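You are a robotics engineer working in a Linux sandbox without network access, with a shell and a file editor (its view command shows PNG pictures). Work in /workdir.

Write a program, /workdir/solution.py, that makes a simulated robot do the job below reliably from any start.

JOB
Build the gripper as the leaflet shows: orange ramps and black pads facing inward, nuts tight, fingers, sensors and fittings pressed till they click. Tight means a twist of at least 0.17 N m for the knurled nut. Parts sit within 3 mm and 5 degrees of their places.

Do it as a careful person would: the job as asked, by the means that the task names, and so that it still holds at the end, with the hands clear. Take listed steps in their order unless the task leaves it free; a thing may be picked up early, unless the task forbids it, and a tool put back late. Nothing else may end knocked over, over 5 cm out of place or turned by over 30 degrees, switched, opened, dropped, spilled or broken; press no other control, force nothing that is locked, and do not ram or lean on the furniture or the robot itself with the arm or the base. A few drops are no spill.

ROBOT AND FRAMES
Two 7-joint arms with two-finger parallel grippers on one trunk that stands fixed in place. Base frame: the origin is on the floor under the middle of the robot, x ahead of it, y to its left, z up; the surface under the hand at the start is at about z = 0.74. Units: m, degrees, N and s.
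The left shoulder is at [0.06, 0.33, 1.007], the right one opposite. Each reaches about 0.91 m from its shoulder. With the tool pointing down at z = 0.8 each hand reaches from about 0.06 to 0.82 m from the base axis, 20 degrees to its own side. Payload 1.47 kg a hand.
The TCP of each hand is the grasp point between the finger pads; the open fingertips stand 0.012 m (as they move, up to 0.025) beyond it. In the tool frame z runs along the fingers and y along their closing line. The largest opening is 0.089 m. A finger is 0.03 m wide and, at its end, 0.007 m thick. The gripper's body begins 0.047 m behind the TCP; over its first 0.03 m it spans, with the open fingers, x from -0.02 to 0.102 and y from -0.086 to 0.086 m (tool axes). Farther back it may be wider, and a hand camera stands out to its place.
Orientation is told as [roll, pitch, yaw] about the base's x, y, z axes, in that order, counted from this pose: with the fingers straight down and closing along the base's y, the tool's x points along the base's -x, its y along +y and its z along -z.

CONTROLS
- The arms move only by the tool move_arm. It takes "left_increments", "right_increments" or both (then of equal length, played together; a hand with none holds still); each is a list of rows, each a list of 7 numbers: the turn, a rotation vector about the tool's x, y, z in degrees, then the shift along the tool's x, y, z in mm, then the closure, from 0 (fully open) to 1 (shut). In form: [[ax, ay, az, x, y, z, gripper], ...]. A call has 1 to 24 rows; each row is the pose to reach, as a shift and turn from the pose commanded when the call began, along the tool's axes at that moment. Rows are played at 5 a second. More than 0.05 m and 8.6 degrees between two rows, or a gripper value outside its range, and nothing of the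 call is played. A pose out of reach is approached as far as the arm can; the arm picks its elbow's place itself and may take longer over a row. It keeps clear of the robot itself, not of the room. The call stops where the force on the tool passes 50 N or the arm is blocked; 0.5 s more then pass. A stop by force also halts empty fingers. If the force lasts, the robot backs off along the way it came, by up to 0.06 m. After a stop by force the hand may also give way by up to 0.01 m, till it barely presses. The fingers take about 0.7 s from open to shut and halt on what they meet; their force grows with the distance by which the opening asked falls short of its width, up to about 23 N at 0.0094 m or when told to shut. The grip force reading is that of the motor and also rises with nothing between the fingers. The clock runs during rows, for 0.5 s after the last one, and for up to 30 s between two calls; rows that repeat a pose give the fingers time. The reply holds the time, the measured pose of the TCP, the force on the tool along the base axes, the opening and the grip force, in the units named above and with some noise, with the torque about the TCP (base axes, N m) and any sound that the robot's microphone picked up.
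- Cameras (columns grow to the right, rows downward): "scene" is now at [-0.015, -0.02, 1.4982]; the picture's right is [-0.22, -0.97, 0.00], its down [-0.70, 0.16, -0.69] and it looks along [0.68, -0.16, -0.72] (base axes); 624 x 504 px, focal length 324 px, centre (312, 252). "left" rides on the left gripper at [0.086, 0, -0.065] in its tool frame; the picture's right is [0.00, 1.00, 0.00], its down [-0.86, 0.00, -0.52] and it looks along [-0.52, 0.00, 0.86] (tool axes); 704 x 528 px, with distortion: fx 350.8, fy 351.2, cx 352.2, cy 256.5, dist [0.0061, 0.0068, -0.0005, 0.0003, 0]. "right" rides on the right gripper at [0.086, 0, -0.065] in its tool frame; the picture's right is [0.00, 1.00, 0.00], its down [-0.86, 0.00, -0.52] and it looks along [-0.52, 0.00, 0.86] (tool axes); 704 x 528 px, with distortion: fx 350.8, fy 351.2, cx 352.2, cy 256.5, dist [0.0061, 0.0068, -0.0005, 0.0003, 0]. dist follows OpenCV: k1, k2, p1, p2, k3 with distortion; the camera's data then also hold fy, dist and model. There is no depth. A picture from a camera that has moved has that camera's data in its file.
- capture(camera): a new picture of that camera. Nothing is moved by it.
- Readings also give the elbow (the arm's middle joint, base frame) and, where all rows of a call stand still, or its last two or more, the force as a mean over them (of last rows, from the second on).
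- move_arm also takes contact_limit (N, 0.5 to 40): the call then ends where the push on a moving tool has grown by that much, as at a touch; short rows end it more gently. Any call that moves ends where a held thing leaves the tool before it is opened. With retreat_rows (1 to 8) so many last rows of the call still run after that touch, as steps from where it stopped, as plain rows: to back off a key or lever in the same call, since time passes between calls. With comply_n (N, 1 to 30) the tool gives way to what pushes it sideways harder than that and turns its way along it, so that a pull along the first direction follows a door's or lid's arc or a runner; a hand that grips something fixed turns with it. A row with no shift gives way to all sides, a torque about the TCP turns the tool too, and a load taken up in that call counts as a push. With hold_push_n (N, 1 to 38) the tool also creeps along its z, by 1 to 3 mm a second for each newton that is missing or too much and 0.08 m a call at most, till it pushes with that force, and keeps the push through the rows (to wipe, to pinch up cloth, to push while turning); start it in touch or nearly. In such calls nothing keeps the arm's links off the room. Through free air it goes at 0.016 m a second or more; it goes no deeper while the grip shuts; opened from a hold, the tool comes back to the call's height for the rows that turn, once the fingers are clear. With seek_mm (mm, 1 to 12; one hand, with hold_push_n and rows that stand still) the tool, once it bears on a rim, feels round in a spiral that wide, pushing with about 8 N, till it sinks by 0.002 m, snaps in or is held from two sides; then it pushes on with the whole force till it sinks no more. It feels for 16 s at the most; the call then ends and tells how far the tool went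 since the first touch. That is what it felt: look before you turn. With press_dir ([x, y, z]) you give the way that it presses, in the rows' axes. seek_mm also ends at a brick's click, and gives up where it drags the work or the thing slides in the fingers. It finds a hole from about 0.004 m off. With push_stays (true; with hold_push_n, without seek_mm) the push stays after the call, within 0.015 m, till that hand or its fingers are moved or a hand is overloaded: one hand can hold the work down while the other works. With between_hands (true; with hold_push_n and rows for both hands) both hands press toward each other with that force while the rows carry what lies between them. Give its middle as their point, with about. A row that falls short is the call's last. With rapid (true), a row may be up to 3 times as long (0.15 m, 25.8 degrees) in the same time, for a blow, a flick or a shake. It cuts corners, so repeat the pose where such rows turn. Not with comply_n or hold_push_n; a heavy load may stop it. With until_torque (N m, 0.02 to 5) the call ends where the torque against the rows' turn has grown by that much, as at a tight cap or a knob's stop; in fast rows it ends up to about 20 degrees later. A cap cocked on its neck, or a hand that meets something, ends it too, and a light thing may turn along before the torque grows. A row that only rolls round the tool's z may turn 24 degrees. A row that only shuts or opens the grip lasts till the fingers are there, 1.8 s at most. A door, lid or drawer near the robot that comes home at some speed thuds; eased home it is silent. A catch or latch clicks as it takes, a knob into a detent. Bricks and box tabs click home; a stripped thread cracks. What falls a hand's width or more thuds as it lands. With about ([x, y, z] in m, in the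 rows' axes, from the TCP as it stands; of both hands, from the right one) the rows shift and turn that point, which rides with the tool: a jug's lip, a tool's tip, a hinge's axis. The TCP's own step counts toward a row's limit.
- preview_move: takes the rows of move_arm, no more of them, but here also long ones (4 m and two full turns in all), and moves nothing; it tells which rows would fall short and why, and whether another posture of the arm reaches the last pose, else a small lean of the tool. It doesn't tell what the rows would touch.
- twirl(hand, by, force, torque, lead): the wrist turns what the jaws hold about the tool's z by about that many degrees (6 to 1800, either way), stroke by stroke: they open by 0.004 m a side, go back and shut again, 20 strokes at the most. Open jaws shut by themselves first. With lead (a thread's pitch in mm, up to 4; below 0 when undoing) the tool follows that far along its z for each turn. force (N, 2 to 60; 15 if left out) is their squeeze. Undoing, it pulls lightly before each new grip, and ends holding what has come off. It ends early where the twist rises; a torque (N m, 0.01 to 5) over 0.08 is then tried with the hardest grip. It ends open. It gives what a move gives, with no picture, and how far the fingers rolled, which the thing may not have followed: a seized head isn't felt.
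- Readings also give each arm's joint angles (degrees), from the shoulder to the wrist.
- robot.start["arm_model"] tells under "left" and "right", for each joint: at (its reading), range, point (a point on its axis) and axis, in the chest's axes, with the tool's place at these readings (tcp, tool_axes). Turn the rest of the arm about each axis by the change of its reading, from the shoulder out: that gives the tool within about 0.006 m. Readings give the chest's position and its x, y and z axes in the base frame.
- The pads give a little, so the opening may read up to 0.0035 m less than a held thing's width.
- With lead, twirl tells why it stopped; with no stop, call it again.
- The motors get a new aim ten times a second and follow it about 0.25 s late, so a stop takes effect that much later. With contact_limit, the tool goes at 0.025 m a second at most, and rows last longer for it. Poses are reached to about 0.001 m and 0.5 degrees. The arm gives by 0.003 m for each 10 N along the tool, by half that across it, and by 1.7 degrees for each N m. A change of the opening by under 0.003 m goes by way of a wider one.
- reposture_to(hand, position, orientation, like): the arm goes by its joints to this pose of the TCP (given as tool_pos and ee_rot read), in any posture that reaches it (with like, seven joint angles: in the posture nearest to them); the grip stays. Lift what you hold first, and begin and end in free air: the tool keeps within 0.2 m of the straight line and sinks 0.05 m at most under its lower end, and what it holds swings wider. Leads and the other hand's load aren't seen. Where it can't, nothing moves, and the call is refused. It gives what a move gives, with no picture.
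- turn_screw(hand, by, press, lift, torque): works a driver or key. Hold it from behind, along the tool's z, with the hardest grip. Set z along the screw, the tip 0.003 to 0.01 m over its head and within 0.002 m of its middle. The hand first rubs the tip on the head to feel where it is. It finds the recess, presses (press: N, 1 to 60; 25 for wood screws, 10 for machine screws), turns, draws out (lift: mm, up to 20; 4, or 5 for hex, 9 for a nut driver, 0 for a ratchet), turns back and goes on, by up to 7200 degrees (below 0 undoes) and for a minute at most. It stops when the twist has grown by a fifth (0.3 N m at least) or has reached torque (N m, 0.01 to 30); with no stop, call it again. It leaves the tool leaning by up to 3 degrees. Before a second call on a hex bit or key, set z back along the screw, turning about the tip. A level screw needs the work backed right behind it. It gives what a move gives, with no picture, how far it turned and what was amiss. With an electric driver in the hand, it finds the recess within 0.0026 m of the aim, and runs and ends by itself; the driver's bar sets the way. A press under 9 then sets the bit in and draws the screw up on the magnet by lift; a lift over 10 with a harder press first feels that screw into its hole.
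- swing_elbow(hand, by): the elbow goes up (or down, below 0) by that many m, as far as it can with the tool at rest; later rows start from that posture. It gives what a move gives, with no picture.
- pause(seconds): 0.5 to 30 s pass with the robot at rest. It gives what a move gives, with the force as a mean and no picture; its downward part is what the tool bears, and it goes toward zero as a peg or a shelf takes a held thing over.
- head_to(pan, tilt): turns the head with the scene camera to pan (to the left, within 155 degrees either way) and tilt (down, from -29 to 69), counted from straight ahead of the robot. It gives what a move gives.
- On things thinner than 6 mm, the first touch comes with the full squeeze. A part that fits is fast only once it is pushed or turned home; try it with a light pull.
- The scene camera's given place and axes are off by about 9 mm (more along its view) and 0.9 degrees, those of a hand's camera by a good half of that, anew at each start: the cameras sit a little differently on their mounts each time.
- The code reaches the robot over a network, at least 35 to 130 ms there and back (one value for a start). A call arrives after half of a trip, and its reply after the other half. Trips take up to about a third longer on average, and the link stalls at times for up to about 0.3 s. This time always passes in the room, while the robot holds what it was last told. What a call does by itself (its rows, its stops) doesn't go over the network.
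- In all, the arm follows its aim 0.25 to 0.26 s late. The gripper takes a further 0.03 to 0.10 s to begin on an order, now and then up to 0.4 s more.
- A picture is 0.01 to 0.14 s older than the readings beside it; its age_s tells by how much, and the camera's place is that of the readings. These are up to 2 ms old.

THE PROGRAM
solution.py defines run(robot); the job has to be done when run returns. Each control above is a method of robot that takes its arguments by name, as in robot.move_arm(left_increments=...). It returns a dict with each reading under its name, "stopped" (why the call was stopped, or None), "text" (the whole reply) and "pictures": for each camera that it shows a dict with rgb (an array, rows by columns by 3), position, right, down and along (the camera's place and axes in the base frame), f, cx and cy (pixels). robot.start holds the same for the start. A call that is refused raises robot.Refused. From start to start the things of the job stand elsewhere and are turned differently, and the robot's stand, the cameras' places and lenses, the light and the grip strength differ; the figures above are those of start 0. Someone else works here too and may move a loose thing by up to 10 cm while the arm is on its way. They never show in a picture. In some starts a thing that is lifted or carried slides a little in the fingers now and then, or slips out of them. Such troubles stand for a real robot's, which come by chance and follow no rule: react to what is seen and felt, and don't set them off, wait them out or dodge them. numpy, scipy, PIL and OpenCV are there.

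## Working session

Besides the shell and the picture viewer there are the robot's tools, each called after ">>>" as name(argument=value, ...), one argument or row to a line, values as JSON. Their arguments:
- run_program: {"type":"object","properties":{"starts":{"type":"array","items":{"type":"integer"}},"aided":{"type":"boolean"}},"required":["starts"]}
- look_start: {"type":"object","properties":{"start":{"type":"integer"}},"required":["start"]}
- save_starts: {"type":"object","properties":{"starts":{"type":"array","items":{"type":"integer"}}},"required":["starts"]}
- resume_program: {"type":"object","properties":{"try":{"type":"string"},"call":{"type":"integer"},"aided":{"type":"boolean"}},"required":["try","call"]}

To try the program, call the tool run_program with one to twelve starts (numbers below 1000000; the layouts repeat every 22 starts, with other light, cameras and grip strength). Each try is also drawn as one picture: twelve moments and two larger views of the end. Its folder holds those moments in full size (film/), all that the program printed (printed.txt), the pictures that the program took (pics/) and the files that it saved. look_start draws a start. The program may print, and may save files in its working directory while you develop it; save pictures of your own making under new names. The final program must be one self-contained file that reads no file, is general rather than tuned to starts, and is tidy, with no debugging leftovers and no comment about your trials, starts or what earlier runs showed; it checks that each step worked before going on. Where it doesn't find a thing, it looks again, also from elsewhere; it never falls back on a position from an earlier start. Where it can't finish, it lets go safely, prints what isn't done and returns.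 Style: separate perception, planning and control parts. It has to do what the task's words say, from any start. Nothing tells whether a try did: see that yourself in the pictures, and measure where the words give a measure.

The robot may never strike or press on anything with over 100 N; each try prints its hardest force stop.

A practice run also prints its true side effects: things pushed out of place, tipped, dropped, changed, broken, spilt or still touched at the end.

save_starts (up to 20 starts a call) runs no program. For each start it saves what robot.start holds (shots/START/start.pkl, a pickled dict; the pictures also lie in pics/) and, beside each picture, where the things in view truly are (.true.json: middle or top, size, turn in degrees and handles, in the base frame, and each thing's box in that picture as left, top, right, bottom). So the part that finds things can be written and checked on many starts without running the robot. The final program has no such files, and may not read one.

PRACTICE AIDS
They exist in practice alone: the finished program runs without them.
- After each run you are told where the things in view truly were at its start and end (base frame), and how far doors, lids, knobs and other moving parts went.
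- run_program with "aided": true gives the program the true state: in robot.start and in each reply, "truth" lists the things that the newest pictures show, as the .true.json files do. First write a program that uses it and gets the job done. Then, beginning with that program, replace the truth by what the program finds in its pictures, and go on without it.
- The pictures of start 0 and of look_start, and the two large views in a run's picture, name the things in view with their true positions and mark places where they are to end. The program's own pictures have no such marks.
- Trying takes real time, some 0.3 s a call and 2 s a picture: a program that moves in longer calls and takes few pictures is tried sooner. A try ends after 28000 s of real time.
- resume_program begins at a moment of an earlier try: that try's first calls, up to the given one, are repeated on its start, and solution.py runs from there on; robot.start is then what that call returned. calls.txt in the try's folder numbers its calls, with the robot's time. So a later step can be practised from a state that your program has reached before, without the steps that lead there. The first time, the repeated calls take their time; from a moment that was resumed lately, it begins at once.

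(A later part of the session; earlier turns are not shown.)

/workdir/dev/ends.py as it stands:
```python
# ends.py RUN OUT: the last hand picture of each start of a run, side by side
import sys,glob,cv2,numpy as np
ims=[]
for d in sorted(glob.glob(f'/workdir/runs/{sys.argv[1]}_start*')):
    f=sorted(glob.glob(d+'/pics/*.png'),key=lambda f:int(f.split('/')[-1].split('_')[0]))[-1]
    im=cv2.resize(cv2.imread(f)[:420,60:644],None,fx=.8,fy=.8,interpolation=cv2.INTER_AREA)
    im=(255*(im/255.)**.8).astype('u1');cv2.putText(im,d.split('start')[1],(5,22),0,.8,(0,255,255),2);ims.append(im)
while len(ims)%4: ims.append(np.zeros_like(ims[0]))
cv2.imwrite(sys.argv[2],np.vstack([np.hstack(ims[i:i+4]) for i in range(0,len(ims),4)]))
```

View /workdir/v/s400d.png

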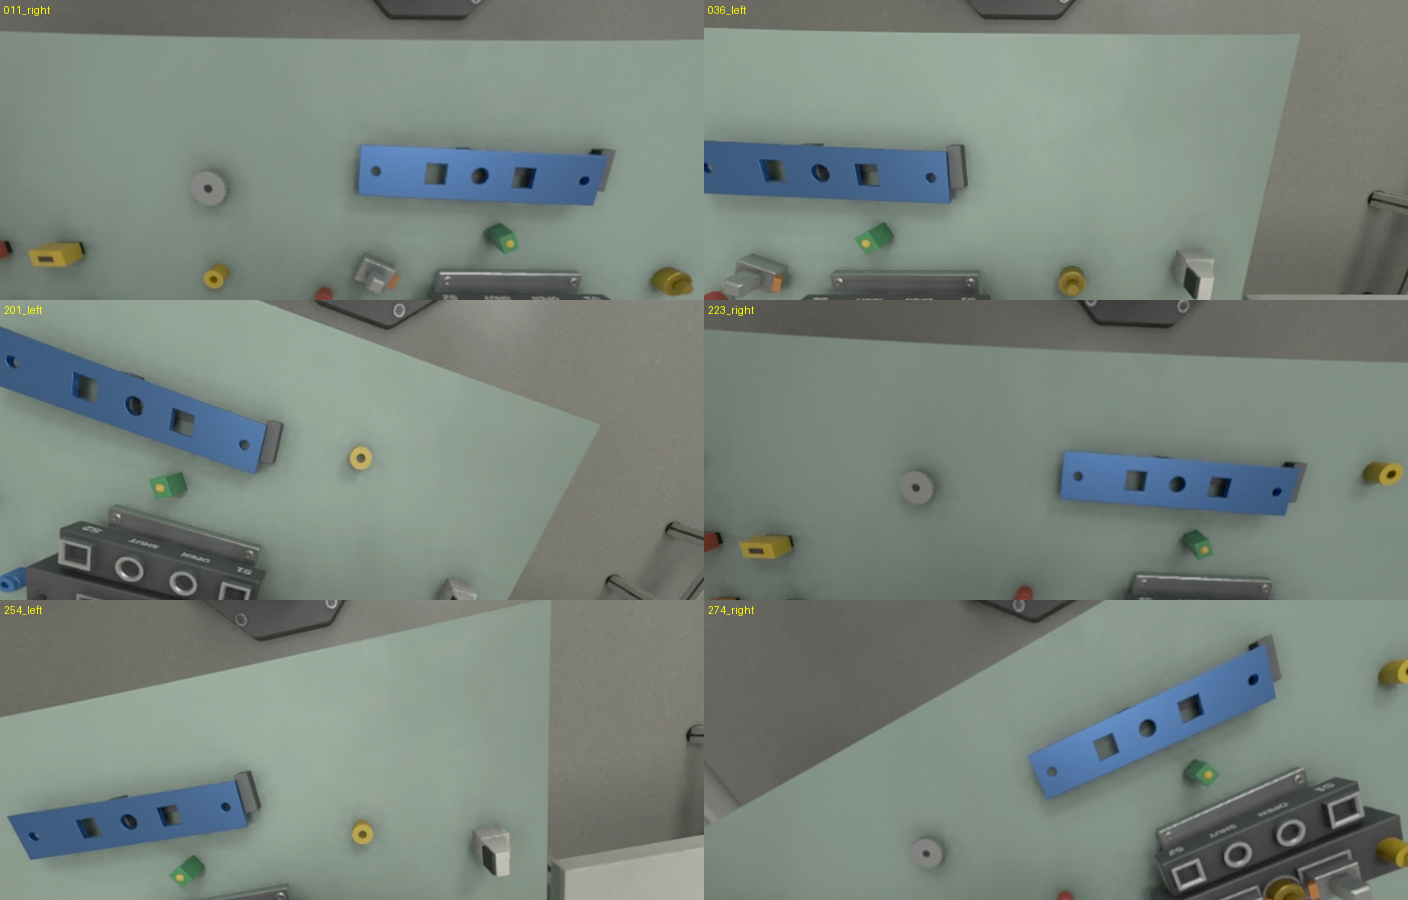

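>>> run_program(
  starts=[412,413,414,415,416,417,418,419,420,421],
)

```text
start 412: the program ran to its end; ended at 1552 s after 594 calls; force stops 0; side effects: none; picture: runs/044_start412/film.png
truly, at the start (base frame, m): brass piston middle [0.653, 0.034, 0.752], turned -22.0 degrees; guide bar middle [0.454, -0.071, 0.752], turned -92.0 degrees; sliding jaw middle [0.6, 0.095, 0.758], turned 175.0 degrees; spacer bush middle [0.709, 0.016, 0.748], turned 8.0 degrees; sliding jaw middle [0.473, 0.06, 0.758], turned 179.0 degrees; spacer bush middle [0.707, 0.083, 0.748], turned 52.0 degrees; gripper finger middle [0.742, -0.204, 0.766], turned -107.0 degrees; knurled nut middle [0.703, 0.156, 0.748], turned 161.0 degrees; jaw sensor middle [0.653, 0.081, 0.754], turned 107.0 degrees; blue air fitting middle [0.843, 0.115, 0.753], turned 62.0 degrees; gripper finger middle [0.55, -0.031, 0.766], turned -140.0 degrees; knurled nut middle [0.523, -0.409, 0.748], turned -65.0 degrees; jaw sensor middle [0.772, -0.257, 0.754], turned 66.0 degrees; red air fitting middle [0.615, -0.217, 0.753], turned 119.0 degrees; yellow fuse plug middle [0.55, -0.46, 0.753], turned -90.0 degrees; brown fuse plug middle [0.485, -0.52, 0.753], turned -90.0 degrees
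truly, at the end (base frame, m): brass piston middle [0.63, -0.09, 0.804], turned -25.0 degrees; guide bar middle [0.63, -0.09, 0.811], turned 90.0 degrees; sliding jaw middle [0.63, -0.061, 0.81], turned 90.0 degrees; sliding jaw middle [0.63, -0.119, 0.81], turned -90.0 degrees; gripper finger middle [0.63, -0.059, 0.841], turned 90.0 degrees; knurled nut middle [0.63, -0.014, 0.822], turned 122.0 degrees; jaw sensor middle [0.59, -0.034, 0.798], turned 90.0 degrees; blue air fitting middle [0.59, -0.071, 0.797], turned -87.0 degrees; gripper finger middle [0.63, -0.121, 0.841], turned -90.0 degrees; knurled nut middle [0.63, -0.166, 0.822], turned -50.0 degrees; red air fitting middle [0.59, -0.109, 0.797], turned -151.0 degrees; brown fuse plug middle [0.485, -0.52, 0.753], turned -90.0 degrees; red fuse plug middle [0.55, -0.52, 0.753], turned -90.0 degrees; yellow fuse plug middle [0.55, -0.46, 0.753], turned -90.0 degrees; retaining bar middle [0.485, -0.71, 0.761], turned -90.0 degrees; orange relay middle [0.62, -0.52, 0.76], turned -90.0 degrees
left jaw: the fingers didn't close on the part
guide bar: the right hand was held up: stopped in row 10 (right hand): the held thing left the tool; the commanded pose is now the measured one
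guide bar: the part doesn't go in
The gripper is built.

start 413: the program ran to its end; ended at 3224 s after 1285 calls; force stops 0; side effects: gr air0 on the floor; picture: runs/044_start413/film.png
truly, at the start (base frame, m): brass piston middle [0.593, 0.235, 0.752], turned -42.0 degrees; guide bar middle [0.526, -0.072, 0.752], turned -67.0 degrees; sliding jaw middle [0.731, 0.185, 0.758], turned -85.0 degrees; spacer bush middle [0.623, -0.108, 0.748], turned 38.0 degrees; sliding jaw middle [0.776, -0.167, 0.758], turned -23.0 degrees; spacer bush middle [0.661, -0.153, 0.748], turned -139.0 degrees; gripper finger middle [0.512, 0.24, 0.766], turned -112.0 degrees; knurled nut middle [0.804, 0.204, 0.748], turned 72.0 degrees; blue air fitting middle [0.646, 0.164, 0.753], turned 63.0 degrees; gripper finger middle [0.809, 0.011, 0.766], turned 110.0 degrees; knurled nut middle [0.759, -0.037, 0.748], turned 136.0 degrees; jaw sensor middle [0.687, 0.155, 0.754], turned -33.0 degrees; red air fitting middle [0.715, -0.321, 0.753], turned -100.0 degrees
truly, at the end (base frame, m): brass piston middle [0.68, 0.01, 0.804], turned -57.0 degrees; guide bar middle [0.679, 0.01, 0.811], turned -90.0 degrees; sliding jaw middle [0.68, 0.04, 0.81], turned 90.0 degrees; spacer bush middle [0.68, 0.086, 0.8], turned -8.0 degrees; sliding jaw middle [0.68, -0.02, 0.81], turned -90.0 degrees; spacer bush middle [0.68, -0.066, 0.8], turned -18.0 degrees; gripper finger middle [0.512, 0.24, 0.766], turned -112.0 degrees; knurled nut middle [0.68, -0.066, 0.822], turned -73.0 degrees; jaw sensor middle [0.719, 0.097, 0.754], turned -131.0 degrees; gripper finger middle [0.809, 0.011, 0.766], turned 110.0 degrees; knurled nut middle [0.68, 0.086,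 0.822], turned -176.0 degrees; jaw sensor middle [0.687, 0.155, 0.754], turned -33.0 degrees; retaining bar middle [0.535, -0.61, 0.761], turned -90.0 degrees; brown fuse plug middle [0.535, -0.42, 0.753], turned -90.0 degrees; red fuse plug middle [0.6, -0.42, 0.753], turned -90.0 degrees; yellow fuse plug middle [0.6, -0.36, 0.753], turned -90.0 degrees
right bush: the fingers didn't close on the part
blue fitting: the left hand was held up: stopped in row 12 (left hand): the held thing left the tool; the commanded pose is now the measured one
blue fitting: no such part is in sight
blue fitting: no such part is in sight
blue fitting: no such part is in sight
blue fitting: no such part is in sight
blue fitting: no such part is in sight
blue fitting: no such part is in sight
blue fitting: no such part is in sight
blue fitting: no such part is in sight
blue fitting: no such part is in sight
blue fitting: no such part is in sight
blue fitting: no such part is in sight
blue fitting: no such part is in sight
blue fitting: no such part is in sight
Not done: blue fitting, red fitting, left sensor, right sensor, left finger, right finger

start 414: the program ran to its end; ended at 1475 s after 574 calls; force stops 0; side effects: none; picture: runs/044_start414/film.png
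truly, at the start (base frame, m): brass piston middle [0.611, 0.109, 0.752], turned -170.0 degrees; guide bar middle [0.48, 0.001, 0.757], turned -97.0 degrees; sliding jaw middle [0.742, 0.169, 0.758], turned -104.0 degrees; spacer bush middle [0.716, -0.038, 0.748], turned -32.0 degrees; sliding jaw middle [0.573, -0.098, 0.758], turned 24.0 degrees; spacer bush middle [0.604, -0.248, 0.748], turned 45.0 degrees; gripper finger middle [0.493, 0.172, 0.766], turned -128.0 degrees; knurled nut middle [0.594, 0.181, 0.748], turned 159.0 degrees; jaw sensor middle [0.622, -0.086, 0.754], turned -11.0 degrees; blue air fitting middle [0.573, 0.249, 0.753], turned 143.0 degrees; gripper finger middle [0.565, -0.189, 0.766], turned 174.0 degrees; knurled nut middle [0.714, 0.07, 0.748], turned 164.0 degrees; jaw sensor middle [0.476, -0.19, 0.754], turned -116.0 degrees; red air fitting middle [0.724, -0.109, 0.753], turned -118.0 degrees
truly, at the end (base frame, m): brass piston middle [0.63, 0.01, 0.804], turned -141.0 degrees; guide bar middle [0.629, 0.009, 0.811], turned -90.0 degrees; sliding jaw middle [0.63, -0.019, 0.81], turned -90.0 degrees; spacer bush middle [0.63, 0.086, 0.8], turned -21.0 degrees; sliding jaw middle [0.63, 0.04, 0.81], turned 90.0 degrees; gripper finger middle [0.63, -0.021, 0.841], turned -90.0 degrees; knurled nut middle [0.63, 0.086, 0.822], turned 121.0 degrees; jaw sensor middle [0.59, -0.046, 0.798], turned 90.0 degrees; blue air fitting middle [0.59, 0.029, 0.797], turned 173.0 degrees; gripper finger middle [0.63, 0.041, 0.841], turned 90.0 degrees; knurled nut middle [0.63, -0.066, 0.822], turned 123.0 degrees; jaw sensor middle [0.59, 0.066, 0.798], turned -90.0 degrees; red air fitting middle [0.59, -0.009, 0.797], turned -123.0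 degrees; retaining bar middle [0.485, -0.61, 0.761], turned -90.0 degrees; brown fuse plug middle [0.485, -0.42, 0.753], turned -90.0 degrees; red fuse plug middle [0.55, -0.42, 0.753], turned -90.0 degrees
left bush: the fingers didn't close on the part
red fitting: the right hand was held up: stopped in row 8 (right hand): the held thing left the tool; the commanded pose is now the measured one
left finger: the left hand was held up: stopped in row 10 (left hand): the held thing left the tool; the commanded pose is now the measured one
The gripper is built.

start 415: the program ran to its end; ended at 1421 s after 549 calls; force stops 0; side effects: none; picture: runs/044_start415/film.png
truly, at the start (base frame, m): brass piston middle [0.747, 0.18, 0.752], turned -125.0 degrees; guide bar middle [0.478, -0.054, 0.757], turned -86.0 degrees; sliding jaw middle [0.637, 0.087, 0.758], turned 57.0 degrees; spacer bush middle [0.591, 0.15, 0.748], turned -135.0 degrees; sliding jaw middle [0.767, -0.21, 0.758], turned 62.0 degrees; spacer bush middle [0.683, -0.045, 0.748], turned 33.0 degrees; gripper finger middle [0.696, 0.22, 0.766], turned -174.0 degrees; knurled nut middle [0.465, 0.174, 0.748], turned 144.0 degrees; jaw sensor middle [0.679, 0.071, 0.754], turned -68.0 degrees; blue air fitting middle [0.538, 0.177, 0.753], turned -118.0 degrees; gripper finger middle [0.773, -0.009, 0.766], turned 156.0 degrees; knurled nut middle [0.597, -0.201, 0.748], turned -50.0 degrees; jaw sensor middle [0.613, -0.259, 0.754], turned 66.0 degrees; red air fitting middle [0.696, -0.172, 0.753], turned -152.0 degrees; retaining bar middle [0.485, -0.66, 0.761], turned -90.0 degrees; brown fuse plug middle [0.485, -0.47, 0.753], turned -90.0 degrees
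truly, at the end (base frame, m): guide bar middle [0.63, -0.04, 0.811], turned -90.0 degrees; sliding jaw middle [0.63, -0.011, 0.81], turned 90.0 degrees; spacer bush middle [0.63, 0.036, 0.8], turned -166.0 degrees; gripper finger middle [0.63, -0.07, 0.841], turned -90.0 degrees; knurled nut middle [0.63, 0.036, 0.822], turned 119.0 degrees; jaw sensor middle [0.59, 0.016, 0.798], turned -91.0 degrees; gripper finger middle [0.63, -0.009, 0.841], turned 90.0 degrees; knurled nut middle [0.63, -0.116, 0.822], turned -55.0 degrees; jaw sensor middle [0.59, -0.096, 0.798], turned 90.0 degrees; retaining bar middle [0.485, -0.66, 0.761], turned -90.0 degrees; brown fuse plug middle [0.485, -0.47, 0.753], turned -90.0 degrees; red fuse plug middle [0.55, -0.47, 0.753], turned -90.0 degrees; yellow fuse plug middle [0.55, -0.41, 0.753], turned -90.0 degrees; orange relay middle [0.62, -0.47, 0.76], turned -90.0 degrees; blue relay middle [0.62, -0.41, 0.76], turned -90.0 degrees; orange relay middle [0.695, -0.47, 0.76], turned -90.0 degrees
piston: the left hand was held up: stopped in row 14 (left hand): the held thing left the tool; the commanded pose is now the measured one
right bush: the fingers didn't close on the part
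left finger: the left hand was held up: stopped in row 13 (left hand): the held thing left the tool; the commanded pose is now the measured one
The gripper is built.

start 416: the program ran to its end; ended at 1247 s after 466 calls; force stops 0; side effects: none; picture: runs/044_start416/film.png
truly, at the start (base frame, m): brass piston middle [0.661, 0.232, 0.752], turned -36.0 degrees; guide bar middle [0.487, 0.052, 0.757], turned -93.0 degrees; sliding jaw middle [0.723, 0.222, 0.758], turned -171.0 degrees; spacer bush middle [0.476, -0.066, 0.748], turned -1.0 degrees; sliding jaw middle [0.614, -0.293, 0.758], turned 75.0 degrees; spacer bush middle [0.562, -0.21, 0.748], turned 6.0 degrees; gripper finger middle [0.589, 0.168, 0.766], turned 72.0 degrees; knurled nut middle [0.542, 0.12, 0.748], turned -79.0 degrees; jaw sensor middle [0.699, -0.084, 0.754], turned -142.0 degrees; blue air fitting middle [0.781, -0.071, 0.753], turned 17.0 degrees; gripper finger middle [0.57, -0.091, 0.766], turned -156.0 degrees; knurled nut middle [0.584, -0.139, 0.748], turned -145.0 degrees; jaw sensor middle [0.515, -0.159, 0.754], turned 11.0 degrees; red air fitting middle [0.679, 0.096, 0.753], turned 34.0 degrees; yellow fuse plug middle [0.55, -0.36, 0.753], turned -90.0 degrees; brown fuse plug middle [0.485, -0.42, 0.753], turned -90.0 degrees
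truly, at the end (base frame, m): guide bar middle [0.63, 0.01, 0.811], turned -90.0 degrees; spacer bush middle [0.63, 0.085, 0.8], turned 14.0 degrees; sliding jaw middle [0.63, -0.019, 0.81], turned -90.0 degrees; gripper finger middle [0.63, 0.041, 0.841], turned 90.0 degrees; knurled nut middle [0.63, 0.086, 0.822], turned -61.0 degrees; jaw sensor middle [0.59, -0.046, 0.798], turned -90.0 degrees; blue air fitting middle [0.59, 0.029, 0.797], turned -48.0 degrees; gripper finger middle [0.63, -0.021, 0.841], turned -90.0 degrees; knurled nut middle [0.63, -0.066, 0.822], turned 136.0 degrees; jaw sensor middle [0.59, 0.066, 0.798], turned 90.0 degrees; red air fitting middle [0.59, -0.009, 0.797], turned 34.0 degrees; retaining bar middle [0.485, -0.61, 0.761], turned -90.0 degrees; brown fuse plug middle [0.485, -0.42, 0.753], turned -90.0 degrees; red fuse plug middle [0.55, -0.42, 0.753], turned -90.0 degrees; orange relay middle [0.62, -0.42, 0.76], turned -90.0 degrees; yellow fuse plug middle [0.55, -0.36, 0.753], turned -90.0 degrees
blue fitting: the right hand was held up: stopped in row 22 (right hand): the held thing left the tool; the commanded pose is now the measured one
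right finger: the right hand was held up: stopped in row 15 (right hand): the held thing left the tool; the commanded pose is now the measured one
The gripper is built.

start 417: the program ran to its end; ended at 1474 s after 559 calls; force stops 0; side effects: none; picture: runs/044_start417/film.png
truly, at the start (base frame, m): brass piston middle [0.629, 0.065, 0.752], turned -173.0 degrees; guide bar middle [0.478, -0.066, 0.757], turned -88.0 degrees; sliding jaw middle [0.682, 0.161, 0.758], turned -89.0 degrees; spacer bush middle [0.533, 0.165, 0.748], turned 7.0 degrees; sliding jaw middle [0.536, -0.088, 0.758], turned -24.0 degrees; spacer bush middle [0.735, -0.112, 0.748], turned 136.0 degrees; gripper finger middle [0.454, 0.054, 0.766], turned 100.0 degrees; knurled nut middle [0.739, 0.145, 0.748], turned 71.0 degrees; jaw sensor middle [0.674, 0.079, 0.754], turned -127.0 degrees; blue air fitting middle [0.503, 0.221, 0.753], turned -24.0 degrees; gripper finger middle [0.693, -0.127, 0.766], turned -95.0 degrees; knurled nut middle [0.655, -0.26, 0.748], turned 56.0 degrees; jaw sensor middle [0.561, -0.28, 0.754], turned 107.0 degrees; red air fitting middle [0.769, 0.026, 0.753], turned 40.0 degrees; retaining bar middle [0.485, -0.66, 0.761], turned -90.0 degrees; brown fuse plug middle [0.485, -0.47, 0.753], turned -90.0 degrees
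truly, at the end (base frame, m): guide bar middle [0.63, -0.041, 0.811], turned -90.0 degrees; gripper finger middle [0.63, -0.01, 0.841], turned 90.0 degrees; knurled nut middle [0.63, 0.036, 0.822], turned 47.0 degrees; jaw sensor middle [0.59, -0.096, 0.798], turned 90.0 degrees; gripper finger middle [0.63, -0.07, 0.841], turned -90.0 degrees; knurled nut middle [0.63, -0.116, 0.822], turned 49.0 degrees; jaw sensor middle [0.59, 0.016, 0.798], turned 90.0 degrees; retaining bar middle [0.485, -0.66, 0.761], turned -90.0 degrees; brown fuse plug middle [0.485, -0.47, 0.753], turned -90.0 degrees; red fuse plug middle [0.55, -0.47, 0.753], turned -90.0 degrees; yellow fuse plug middle [0.55, -0.41, 0.753], turned -90.0 degrees; orange relay middle [0.62, -0.47, 0.76], turned -90.0 degrees; blue relay middle [0.62, -0.41, 0.76], turned -90.0 degrees; orange relay middle [0.695, -0.47, 0.76], turned -90.0 degrees; battery cover middle [0.685, 0.65, 0.749], turned -90.0 degrees; blue relay middle [0.695, -0.41, 0.76], turned -90.0 degrees
piston: the fingers didn't close on the part
left jaw: the right hand was held up: stopped in row 12 (right hand): the held thing left the tool; the commanded pose is now the measured one
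The gripper is built.

start 418: the program ran to its end; ended at 1136 s after 417 calls; force stops 0; side effects: none; picture: runs/044_start418/film.png
truly, at the start (base frame, m): brass piston middle [0.548, 0.049, 0.752], turned -148.0 degrees; guide bar middle [0.453, -0.074, 0.751], turned -90.0 degrees; sliding jaw middle [0.486, 0.115, 0.758], turned -133.0 degrees; spacer bush middle [0.603, 0.025, 0.748], turned 13.0 degrees; sliding jaw middle [0.601, -0.232, 0.758], turned 130.0 degrees; spacer bush middle [0.704, -0.382, 0.748], turned -87.0 degrees; gripper finger middle [0.775, 0.018, 0.766], turned 63.0 degrees; knurled nut middle [0.552, -0.084, 0.748], turned 143.0 degrees; jaw sensor middle [0.593, -0.17, 0.754], turned -107.0 degrees; blue air fitting middle [0.625, 0.137, 0.753], turned -151.0 degrees; gripper finger middle [0.523, -0.166, 0.766], turned 53.0 degrees; knurled nut middle [0.741, -0.23, 0.748], turned -28.0 degrees; jaw sensor middle [0.782, -0.08, 0.754], turned -82.0 degrees; red air fitting middle [0.752, -0.156, 0.753], turned -125.0 degrees
truly, at the end (base frame, m): brass piston middle [0.63, -0.09, 0.804], turned -162.0 degrees; guide bar middle [0.63, -0.09, 0.811], turned 90.0 degrees; sliding jaw middle [0.63, -0.12, 0.81], turned -90.0 degrees; sliding jaw middle [0.63, -0.06, 0.81], turned 90.0 degrees; gripper finger middle [0.63, -0.121, 0.841], turned -90.0 degrees; knurled nut middle [0.63, -0.166, 0.822], turned -178.0 degrees; jaw sensor middle [0.59, -0.034, 0.798], turned -90.0 degrees; blue air fitting middle [0.59, -0.071, 0.797], turned -106.0 degrees; gripper finger middle [0.63, -0.059, 0.841], turned 90.0 degrees; knurled nut middle [0.63, -0.014, 0.822], turned -35.0 degrees; jaw sensor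 middle [0.59, -0.146, 0.798], turned -90.0 degrees; red air fitting middle [0.59, -0.109, 0.797], turned -155.0 degrees; brown fuse plug middle [0.485, -0.52, 0.753], turned -90.0 degrees; red fuse plug middle [0.55, -0.52, 0.753], turned -90.0 degrees; yellow fuse plug middle [0.55, -0.46, 0.753], turned -90.0 degrees; retaining bar middle [0.485, -0.71, 0.761], turned -90.0 degrees
The gripper is built.

start 419: the program ran to its end; ended at 1199 s after 452 calls; force stops 0; side effects: none; picture: runs/044_start419/film.png
truly, at the start (base frame, m): brass piston middle [0.616, 0.082, 0.752], turned 30.0 degrees; guide bar middle [0.523, -0.011, 0.757], turned -90.0 degrees; sliding jaw middle [0.754, 0.125, 0.758], turned -105.0 degrees; spacer bush middle [0.554, 0.182, 0.748], turned -11.0 degrees; sliding jaw middle [0.562, -0.157, 0.758], turned -142.0 degrees; spacer bush middle [0.71, 0.139, 0.748], turned -170.0 degrees; gripper finger middle [0.818, -0.01, 0.766], turned 168.0 degrees; knurled nut middle [0.65, 0.242, 0.748], turned -133.0 degrees; jaw sensor middle [0.505, 0.103, 0.754], turned -64.0 degrees; blue air fitting middle [0.504, 0.146, 0.753], turned -148.0 degrees; gripper finger middle [0.674, -0.139, 0.766], turned -87.0 degrees; knurled nut middle [0.832, -0.186, 0.748], turned -30.0 degrees; jaw sensor middle [0.587, -0.012, 0.754], turned -36.0 degrees; red air fitting middle [0.584, 0.032, 0.753], turned -178.0 degrees
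truly, at the end (base frame, m): brass piston middle [0.68, 0.01, 0.804], turned 31.0 degrees; guide bar middle [0.68, 0.01, 0.811], turned -90.0 degrees; sliding jaw middle [0.68, -0.02, 0.81], turned -90.0 degrees; gripper finger middle [0.68, 0.041, 0.841], turned 90.0 degrees; knurled nut middle [0.68, 0.086, 0.822], turned -176.0 degrees; jaw sensor middle [0.64, 0.066, 0.798], turned -90.0 degrees; blue air fitting middle [0.64, 0.029, 0.797], turned -88.0 degrees; gripper finger middle [0.68, -0.022, 0.841], turned -90.0 degrees; knurled nut middle [0.68, -0.066, 0.822], turned -48.0 degrees; jaw sensor middle [0.64, -0.046, 0.798], turned -90.0 degrees; red air fitting middle [0.64, -0.009, 0.797], turned 121.0 degrees; retaining bar middle [0.535, -0.61, 0.761], turned -90.0 degrees; brown fuse plug middle [0.535, -0.42, 0.753], turned -90.0 degrees; red fuse plug middle [0.6, -0.42, 0.753], turned -90.0 degrees; yellow fuse plug middle [0.6, -0.36, 0.753], turned -90.0 degrees; orange relay middle [0.67, -0.42, 0.76], turned -90.0 degrees
right bush: the fingers didn't close on the part
The gripper is built.

start 420: the program ran to its end; ended at 1078 s after 414 calls; force stops 0; side effects: none; picture: runs/044_start420/film.png
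truly, at the start (base frame, m): brass piston middle [0.696, -0.133, 0.752], turned -156.0 degrees; guide bar middle [0.487, -0.064, 0.757], turned -99.0 degrees; sliding jaw middle [0.697, -0.045, 0.758], turned -163.0 degrees; spacer bush middle [0.614, 0.029, 0.748], turned 122.0 degrees; sliding jaw middle [0.681, -0.386, 0.758], turned 28.0 degrees; spacer bush middle [0.774, 0.031, 0.748], turned -25.0 degrees; gripper finger middle [0.819, 0.135, 0.766], turned 48.0 degrees; knurled nut middle [0.476, 0.123, 0.748], turned -34.0 degrees; jaw sensor middle [0.651, -0.281, 0.754], turned 136.0 degrees; blue air fitting middle [0.59, 0.111, 0.753], turned 8.0 degrees; gripper finger middle [0.544, -0.286, 0.766], turned 40.0 degrees; knurled nut middle [0.451, -0.275, 0.748], turned -80.0 degrees; jaw sensor middle [0.555, -0.185, 0.754], turned 73.0 degrees; red air fitting middle [0.682, 0.08, 0.753], turned -84.0 degrees; yellow fuse plug middle [0.55, -0.46, 0.753], turned -90.0 degrees
truly, at the end (base frame, m): guide bar middle [0.63, -0.09, 0.811], turned -90.0 degrees; gripper finger middle [0.63, -0.12, 0.841], turned -90.0 degrees; knurled nut middle [0.63, -0.014, 0.822], turned -91.0 degrees; gripper finger middle [0.63, -0.059, 0.841], turned 90.0 degrees; knurled nut middle [0.63, -0.166, 0.822], turned -89.0 degrees; brown fuse plug middle [0.485, -0.52, 0.753], turned -90.0 degrees; red fuse plug middle [0.55, -0.52, 0.753], turned -90.0 degrees; yellow fuse plug middle [0.55, -0.46, 0.753], turned -90.0 degrees; retaining bar middle [0.485, -0.71, 0.761], turned -90.0 degrees; orange relay middle [0.62, -0.52, 0.76], turned -90.0 degrees; blue relay middle [0.62, -0.46, 0.76], turned -90.0 degrees; orange relay middle [0.695, -0.52, 0.76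], turned -90.0 degrees; battery cover middle [0.685, 0.6, 0.749], turned -90.0 degrees; blue relay middle [0.695, -0.46, 0.76], turned -90.0 degrees; green encoder battery middle [0.73, 0.44, 0.752], turned -90.0 degrees; brass thumb nut middle [0.815, 0.46, 0.748], turned -90.0 degrees
left bush: the fingers didn't close on the part
The gripper is built.

start 421: the program ran to its end; ended at 1336 s after 488 calls; force stops 0; side effects: none; picture: runs/044_start421/film.png
truly, at the start (base frame, m): brass piston middle [0.464, 0.105, 0.752], turned -66.0 degrees; guide bar middle [0.526, 0.003, 0.743], turned -88.0 degrees; sliding jaw middle [0.51, 0.167, 0.758], turned -103.0 degrees; spacer bush middle [0.699, -0.178, 0.748], turned 8.0 degrees; sliding jaw middle [0.67, -0.102, 0.758], turned -127.0 degrees; spacer bush middle [0.731, -0.014, 0.748], turned 63.0 degrees; gripper finger middle [0.706, 0.084, 0.766], turned -48.0 degrees; knurled nut middle [0.611, -0.093, 0.748], turned 171.0 degrees; jaw sensor middle [0.595, 0.146, 0.754], turned 132.0 degrees; blue air fitting middle [0.459, 0.226, 0.753], turned -165.0 degrees; gripper finger middle [0.588, -0.217, 0.766], turned -1.0 degrees; knurled nut middle [0.723, -0.069, 0.748], turned 64.0 degrees; jaw sensor middle [0.729, 0.028, 0.754], turned 122.0 degrees; red air fitting middle [0.591, -0.179, 0.753], turned 53.0 degrees; yellow fuse plug middle [0.55, -0.36, 0.753], turned -90.0 degrees; brown fuse plug middle [0.485, -0.42, 0.753], turned -90.0 degrees
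truly, at the end (base frame, m): guide bar middle [0.63, 0.01, 0.811], turned -90.0 degrees; spacer bush middle [0.63, 0.085, 0.8], turned 37.0 degrees; gripper finger middle [0.63, -0.021, 0.841], turned -90.0 degrees; knurled nut middle [0.63, 0.086, 0.822], turned -169.0 degrees; gripper finger middle [0.63, 0.041, 0.841], turned 90.0 degrees; knurled nut middle [0.63, -0.066, 0.822], turned 59.0 degrees; jaw sensor middle [0.59, 0.066, 0.798], turned 91.0 degrees; retaining bar middle [0.485, -0.61, 0.761], turned -90.0 degrees; brown fuse plug middle [0.485, -0.42, 0.753], turned -90.0 degrees; red fuse plug middle [0.55, -0.42, 0.753], turned -90.0 degrees; orange relay middle [0.62, -0.42, 0.76], turned -90.0 degrees; yellow fuse plug middle [0.55, -0.36, 0.753], turned -90.0 degrees; blue relay middle [0.62, -0.36, 0.76], turned -90.0 degrees; orange relay middle [0.695, -0.42, 0.76], turned -90.0 degrees; battery cover middle [0.685, 0.7, 0.749], turned -90.0 degrees; green encoder battery middle [0.73, 0.54, 0.752], turned -90.0 degrees
guide bar: the part isn't where it was
The gripper is built.
```

```bash
cd /workdir && python dev/ends.py 044 v/ends044.png; cat dev/trace.py; ls runs/042_start319 runs/038_start2* | head -30; grep -l "left the tool" runs/*/printed.txt | wc -l; grep -h "left the tool" runs/0{2,3,4}*/printed.txt | grep -v "^ " | cut -c1-110 | head -80
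```

```text
import pickle,time,atexit
np.set_printoptions(precision=2,suppress=True,linewidth=220)
_LOG=open('trace.txt','w');_J=[];_PICS=[];_TAG=['']
def _say(*a):
    t=_J[0].rig.readings['time'] if _J else 0
    print(f'{t:6.1f}',*a,file=_LOG,flush=True)
_print=print
def print(*a,**k):
    _print(*a,**k)
    if 'file' not in k: _say('>>>',*a)
def _wrap(owner,name,after=None,before=None):
    g=globals();f=getattr(owner,name) if owner else g[name]
    def w(*a,**k):
        if before: before(*a,**k)
        r=f(*a,**k)
        if after: after(r,*a,**k)
        return r
    if owner: setattr(owner,name,w)
    else: g[name]=w
def _rel(p): return p-_J[0].bench.body[:3,3]
def _picture(self):
    c=self.rig.robot.capture(camera=self.side);p=c['pictures'][self.side]
    _PICS.append(dict(tag=_TAG[0],side=self.side,pic={**p,'rgb':cv2.imencode('.png',p['rgb'])[1]},tool=self.pose,opening=self.opening,truth=c.get('truth'),time=c.get('time')))
    return p
Arm.picture=_picture
_wrap(Job,'__init__',after=lambda r,j,*a:_J.append(j))
def _call(r,rig,name,**k):
    side=k.get('hand') or ('left' if 'left_increments' in k else 'right');a=[x for x in getattr(rig,'arms',[]) if x.side==side][0];j=_J[0]
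    opts={x:y for x,y in k.items() if x in('contact_limit','seek_mm','by','torque')};ref=''
    extra={x:y for x,y in r.items() if not x.startswith(('left_','right_','text','pict','truth','chest','head','time','stopped','left joints','right joints'))}
    if name=='move_arm' and 'contact_limit' in k and not j.carried: ref=' rel.aim '+str((a.pose-a.aim)[:3,3])
    if j.carried: ref=' rel.goal '+str((a.pose-j.carried.release)[:3,3])
    if (opts and (r['stopped'] or (j.carried and opts.get('contact_limit')!=10))) or extra or r['stopped'] or name!='move_arm':
        _say(f"     {side[0]} {name} {opts}{ref} F{a.reading('ft_force')} w{a.opening:.1f} g{a.reading('grip_force')} {(r['stopped'] or '').replace('the force on the tool changed by as much as was asked','TOUCH')[:150].split('; the commanded')[0]} {extra or ''}")
_wrap(Rig,'call',after=_call)
def _move(m,P,seat):
    if m is None: return
    _say(f"MOVE {seat.name}: {m.reach.side} {m.part.kind.name} at {_rel(m.part.middle)} up{m.part.pose[2,2]:.2f} w{m.grip.width:.0f}/{m.opening:.0f} lean{angle_between(m.grasp[:3,2],-Z):.0f} u{inverse(m.grip.tool)[0,3]:.0f} way{m.way_in if m.way_in[2]<.999 else ''}{m.way_out if m.way_out is None or m.way_out[2]<.999 else ''} st{m.reach.stretch(m.grasp):.0f}/{m.reach.stretch(m.release):.0f} roll{m.reach.roll(m.grasp):.0f}/{m.reach.roll(m.release):.0f} -> {'seat' if m.seat else _rel(m.goal[:3,3])}")
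_wrap(Planner,'next_move',after=_move)
_wrap(Planner,'avoid',after=lambda r,P,reach,pose,*c:_say('  avoid',reach.side,_rel(pose[:3,3]),c))
def _loc(r,view,part,bench):
    ev=Evidence([view],bench.things(without=part));p=part.pose if r is None else r
    _PICS[-1].update(tag='locate',kind=KINDS.index(part.kind),pose=p)
    _say(f"   locate #{len(_PICS)-1} {'NONE' if r is None else ''} d{(p-part.pose)[:2,3]} a{gap_between(p,part.pose)[1]:.1f} like {likeness(ev,part.kind,p,[view]):.2f} edge {edge_support(part.kind.shape,p,[view],ev.known):.2f} j{_J[0].arms[_PICS[-1]['side']].reading('joint angles').round().astype(int)}")
_wrap(None,'locate',after=_loc)
def _imp(r,im,view,kind,expected,blockers):
    im.kind=kind;_PICS[-1].update(tag='imprint',kind=KINDS.index(kind),pose=view.tool@im.held,expected=expected)
    _say(f"   imprint #{len(_PICS)-1} shift{(im.held-expected)[:3,3]} weight {im.weights.sum():.0f} self {im.agreement(view,0):.2f}")
_wrap(Imprint,'__init__',after=_imp)
def _inh(r,im,view):
    sc=np.array([im.agreement(view,x) for x in im.SLIDES]);far=np.abs(im.SLIDES-(r or 0))>1.2
    _PICS[-1].update(tag='held',kind=KINDS.index(im.kind),pose=view.tool@shifted(im.held,(r or 0)*Z))
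    _say(f"   held #{len(_PICS)-1} {im.kind.name} {'SLID' if r is None or abs(r)>.7 else ''} {r} best {sc.max():.2f} at0 {sc[np.abs(im.SLIDES)<.6].max():.2f} other {sc[far].max():.2f}")
_wrap(Imprint,'slide',after=_inh)
def _seat(r,views,seat,bench):
    pose=bench.body@seat.pose
    if len(views)==1: _PICS[-1].update(tag='seat',kind=KINDS.index(seat.kind),pose=pose if r is None else r,seat=seat.name)
    _say(f"   seated #{len(_PICS)-1} {seat.name} n{len(views)}",None if r is None else f"d{(r-pose)[:3,3]} a{gap_between(r,pose)[1]:.1f} edge {edge_support(seat.kind.shape,r,views,bench.assembly):.2f}")
_wrap(None,'pose_in_seat',after=_seat)
_INN=[]
_wrap(Aim,'correct',before=lambda a,m,s:_INN.append(np.r_[m[:3,3]-a.pose[:3,3],turn_vector(m[:3,:3]@a.pose[:3,:3].T),np.sqrt(np.diag(a.doubt)),s[0,0]]))
_wrap(Arm,'grip',after=lambda r,a:_say(f"   grip {r:.1f} g{a.reading('grip_force')} F{a.reading('ft_force')}"))
_wrap(Bench,"map",after=lambda r,b,v,**k:_say(f'MAP {len(v)} views (to #{len(_PICS)-1}) body {b.body[:3,3]} {bearing(b.body[:,0]):.2f}: {len(b.loose)}/{len(SEATS)-b.filled}',[(p.kind.name,_rel(p.middle).round().tolist(),round(float(p.pose[2,2]),2)) for p in b.loose if p.pose[2,2]<.99 or p.middle[2]>b.body[2,3]+30], "filled",b.filled))
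_run=run
def run(robot):
    t=time.time()
    try: _run(robot)
    finally:
        j=_J[0];pickle.dump((_PICS,[a.mount.seat for a in j.rig.arms],j.bench and j.bench.body),open('log.pkl','wb'));np.save('inn.npy',np.array(_INN));_print('real',round(time.time()-t),'cpu',round(time.process_time()))
runs/038_start221:
calls.txt
film
film.png
inn.npy
log.pkl
pics
printed.txt
solution.py
trace.txt

runs/038_start224:
calls.txt
film
film.png
inn.npy
log.pkl
pics
printed.txt
solution.py
trace.txt

runs/038_start226:
calls.txt
film
film.png
inn.npy
log.pkl
pics
printed.txt
41
guide bar: the left hand was held up: stopped in row 19 (left hand): the held thing left the tool; the command
guide bar: the left hand was held up: stopped in row 5 (left hand): the held thing left the tool; the commande
guide bar: the left hand was held up: stopped in row 14 (left hand): the held thing left the tool; the command
right finger: the left hand was held up: stopped in row 10 (left hand): the held thing left the tool; the comm
guide bar: the left hand was held up: stopped in row 15 (left hand): the held thing left the tool; the command
left finger: the right hand was held up: stopped in row 12 (right hand): the held thing left the tool; the com
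right jaw: the right hand was held up: stopped in row 19 (right hand): the held thing left the tool; the comma
left bush: the right hand was held up: stopped in row 18 (right hand): the held thing left the tool; the comma
piston: the right hand was held up: stopped in row 16 (right hand): the held thing left the tool; the commande
right nut: the right hand was held up: stopped in row 16 (right hand): the held thing left the tool; the comma
red fitting: the right hand was held up: stopped in row 10 (right hand): the held thing left the tool; the com
piston: the right hand was held up: stopped in row 12 (right hand): the held thing left the tool; the commande
guide bar: the left hand was held up: stopped in row 9 (left hand): the held thing left the tool; the commande
left nut: the right hand was held up: stopped in row 19 (right hand): the held thing left the tool; the comman
right bush: the right hand was held up: stopped in row 10 (right hand): the held thing left the tool; the comm
right finger: the right hand was held up: stopped in row 12 (right hand): the held thing left the tool; the co
blue fitting: the left hand was held up: stopped in row 11 (left hand): the held thing left the tool; the comm
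right jaw: the right hand was held up: stopped in row 8 (right hand): the held thing left the tool; the comman
left jaw: the right hand was held up: stopped in row 18 (right hand): the held thing left the tool; the comman
left bush: the right hand was held up: stopped in row 11 (right hand): the held thing left the tool; the comma
left nut: the left hand was held up: stopped in row 12 (left hand): the held thing left the tool; the commande
guide bar: the left hand was held up: stopped in row 7 (left hand): the held thing left the tool; the commande
guide bar: the left hand was held up: stopped in row 4 (left hand): the held thing left the tool; the commande
guide bar: the left hand was held up: stopped in row 13 (left hand): the held thing left the tool; the command
right bush: the left hand was held up: stopped in row 3 (left hand): the held thing left the tool; the command
right bush: the right hand was held up: stopped in row 10 (right hand): the held thing left the tool; the comm
right bush: the right hand was held up: stopped in row 19 (right hand): the held thing left the tool; the comm
right bush: the right hand was held up: stopped in row 10 (right hand): the held thing left the tool; the comm
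red fitting: the right hand was held up: stopped in row 9 (right hand): the held thing left the tool; the comm
guide bar: the left hand was held up: stopped in row 9 (left hand): the held thing left the tool; the commande
right sensor: the right hand was held up: stopped in row 12 (right hand): the held thing left the tool; the co
piston: the left hand was held up: stopped in row 12 (left hand): the held thing left the tool; the commanded 
piston: the left hand was held up: stopped in row 8 (left hand): the held thing left the tool; the commanded p
right jaw: the right hand was held up: stopped in row 17 (right hand): the held thing left the tool; the comma
right bush: the right hand was held up: stopped in row 16 (right hand): the held thing left the tool; the comm
right finger: the left hand was held up: stopped in row 14 (left hand): the held thing left the tool; the comm
right jaw: the right hand was held up: stopped in row 18 (right hand): the held thing left the tool; the comma
right nut: the right hand was held up: stopped in row 1 (right hand): the held thing left the tool; the comman
left sensor: the right hand was held up: stopped in row 8 (right hand): the held thing left the tool; the comm
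left jaw: the right hand was held up: stopped in row 16 (right hand): the held thing left the tool; the comman
piston: the left hand was held up: stopped in row 14 (left hand): the held thing left the tool; the commanded 
right sensor: the left hand was held up: stopped in row 9 (left hand): the held thing left the tool; the comma
left sensor: the right hand was held up: stopped in row 15 (right hand): the held thing left the tool; the com
right jaw: the right hand was held up: stopped in row 7 (right hand): the held thing left the tool; the comman
left sensor: the right hand was held up: stopped in row 8 (right hand): the held thing left the tool; the comm
left nut: the right hand was held up: stopped in row 19 (right hand): the held thing left the tool; the comman
left finger: the left hand was held up: stopped in row 19 (left hand): the held thing left the tool; the comma
right bush: the left hand was held up: stopped in row 13 (left hand): the held thing left the tool; the comman
right bush: the left hand was held up: stopped in row 10 (left hand): the held thing left the tool; the comman
right bush: the left hand was held up: stopped in row 9 (left hand): the held thing left the tool; the command
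left jaw: the left hand was held up: stopped in row 11 (left hand): the held thing left the tool; the commande
left sensor: the left hand was held up: stopped in row 8 (left hand): the held thing left the tool; the comman
right sensor: the right hand was held up: stopped in row 8 (right hand): the held thing left the tool; the com
guide bar: the left hand was held up: stopped in row 9 (left hand): the held thing left the tool; the commande
guide bar: the right hand was held up: stopped in row 10 (right hand): the held thing left the tool; the comma
blue fitting: the left hand was held up: stopped in row 12 (left hand): the held thing left the tool; the comm
red fitting: the right hand was held up: stopped in row 8 (right hand): the held thing left the tool; the comm
left finger: the left hand was held up: stopped in row 10 (left hand): the held thing left the tool; the comma
piston: the left hand was held up: stopped in row 14 (left hand): the held thing left the tool; the commanded 
left finger: the left hand was held up: stopped in row 13 (left hand): the held thing left the tool; the comma
blue fitting: the right hand was held up: stopped in row 22 (right hand): the held thing left the tool; the co
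right finger: the right hand was held up: stopped in row 15 (right hand): the held thing left the tool; the co
left jaw: the right hand was held up: stopped in row 12 (right hand): the held thing left the tool; the comman
```

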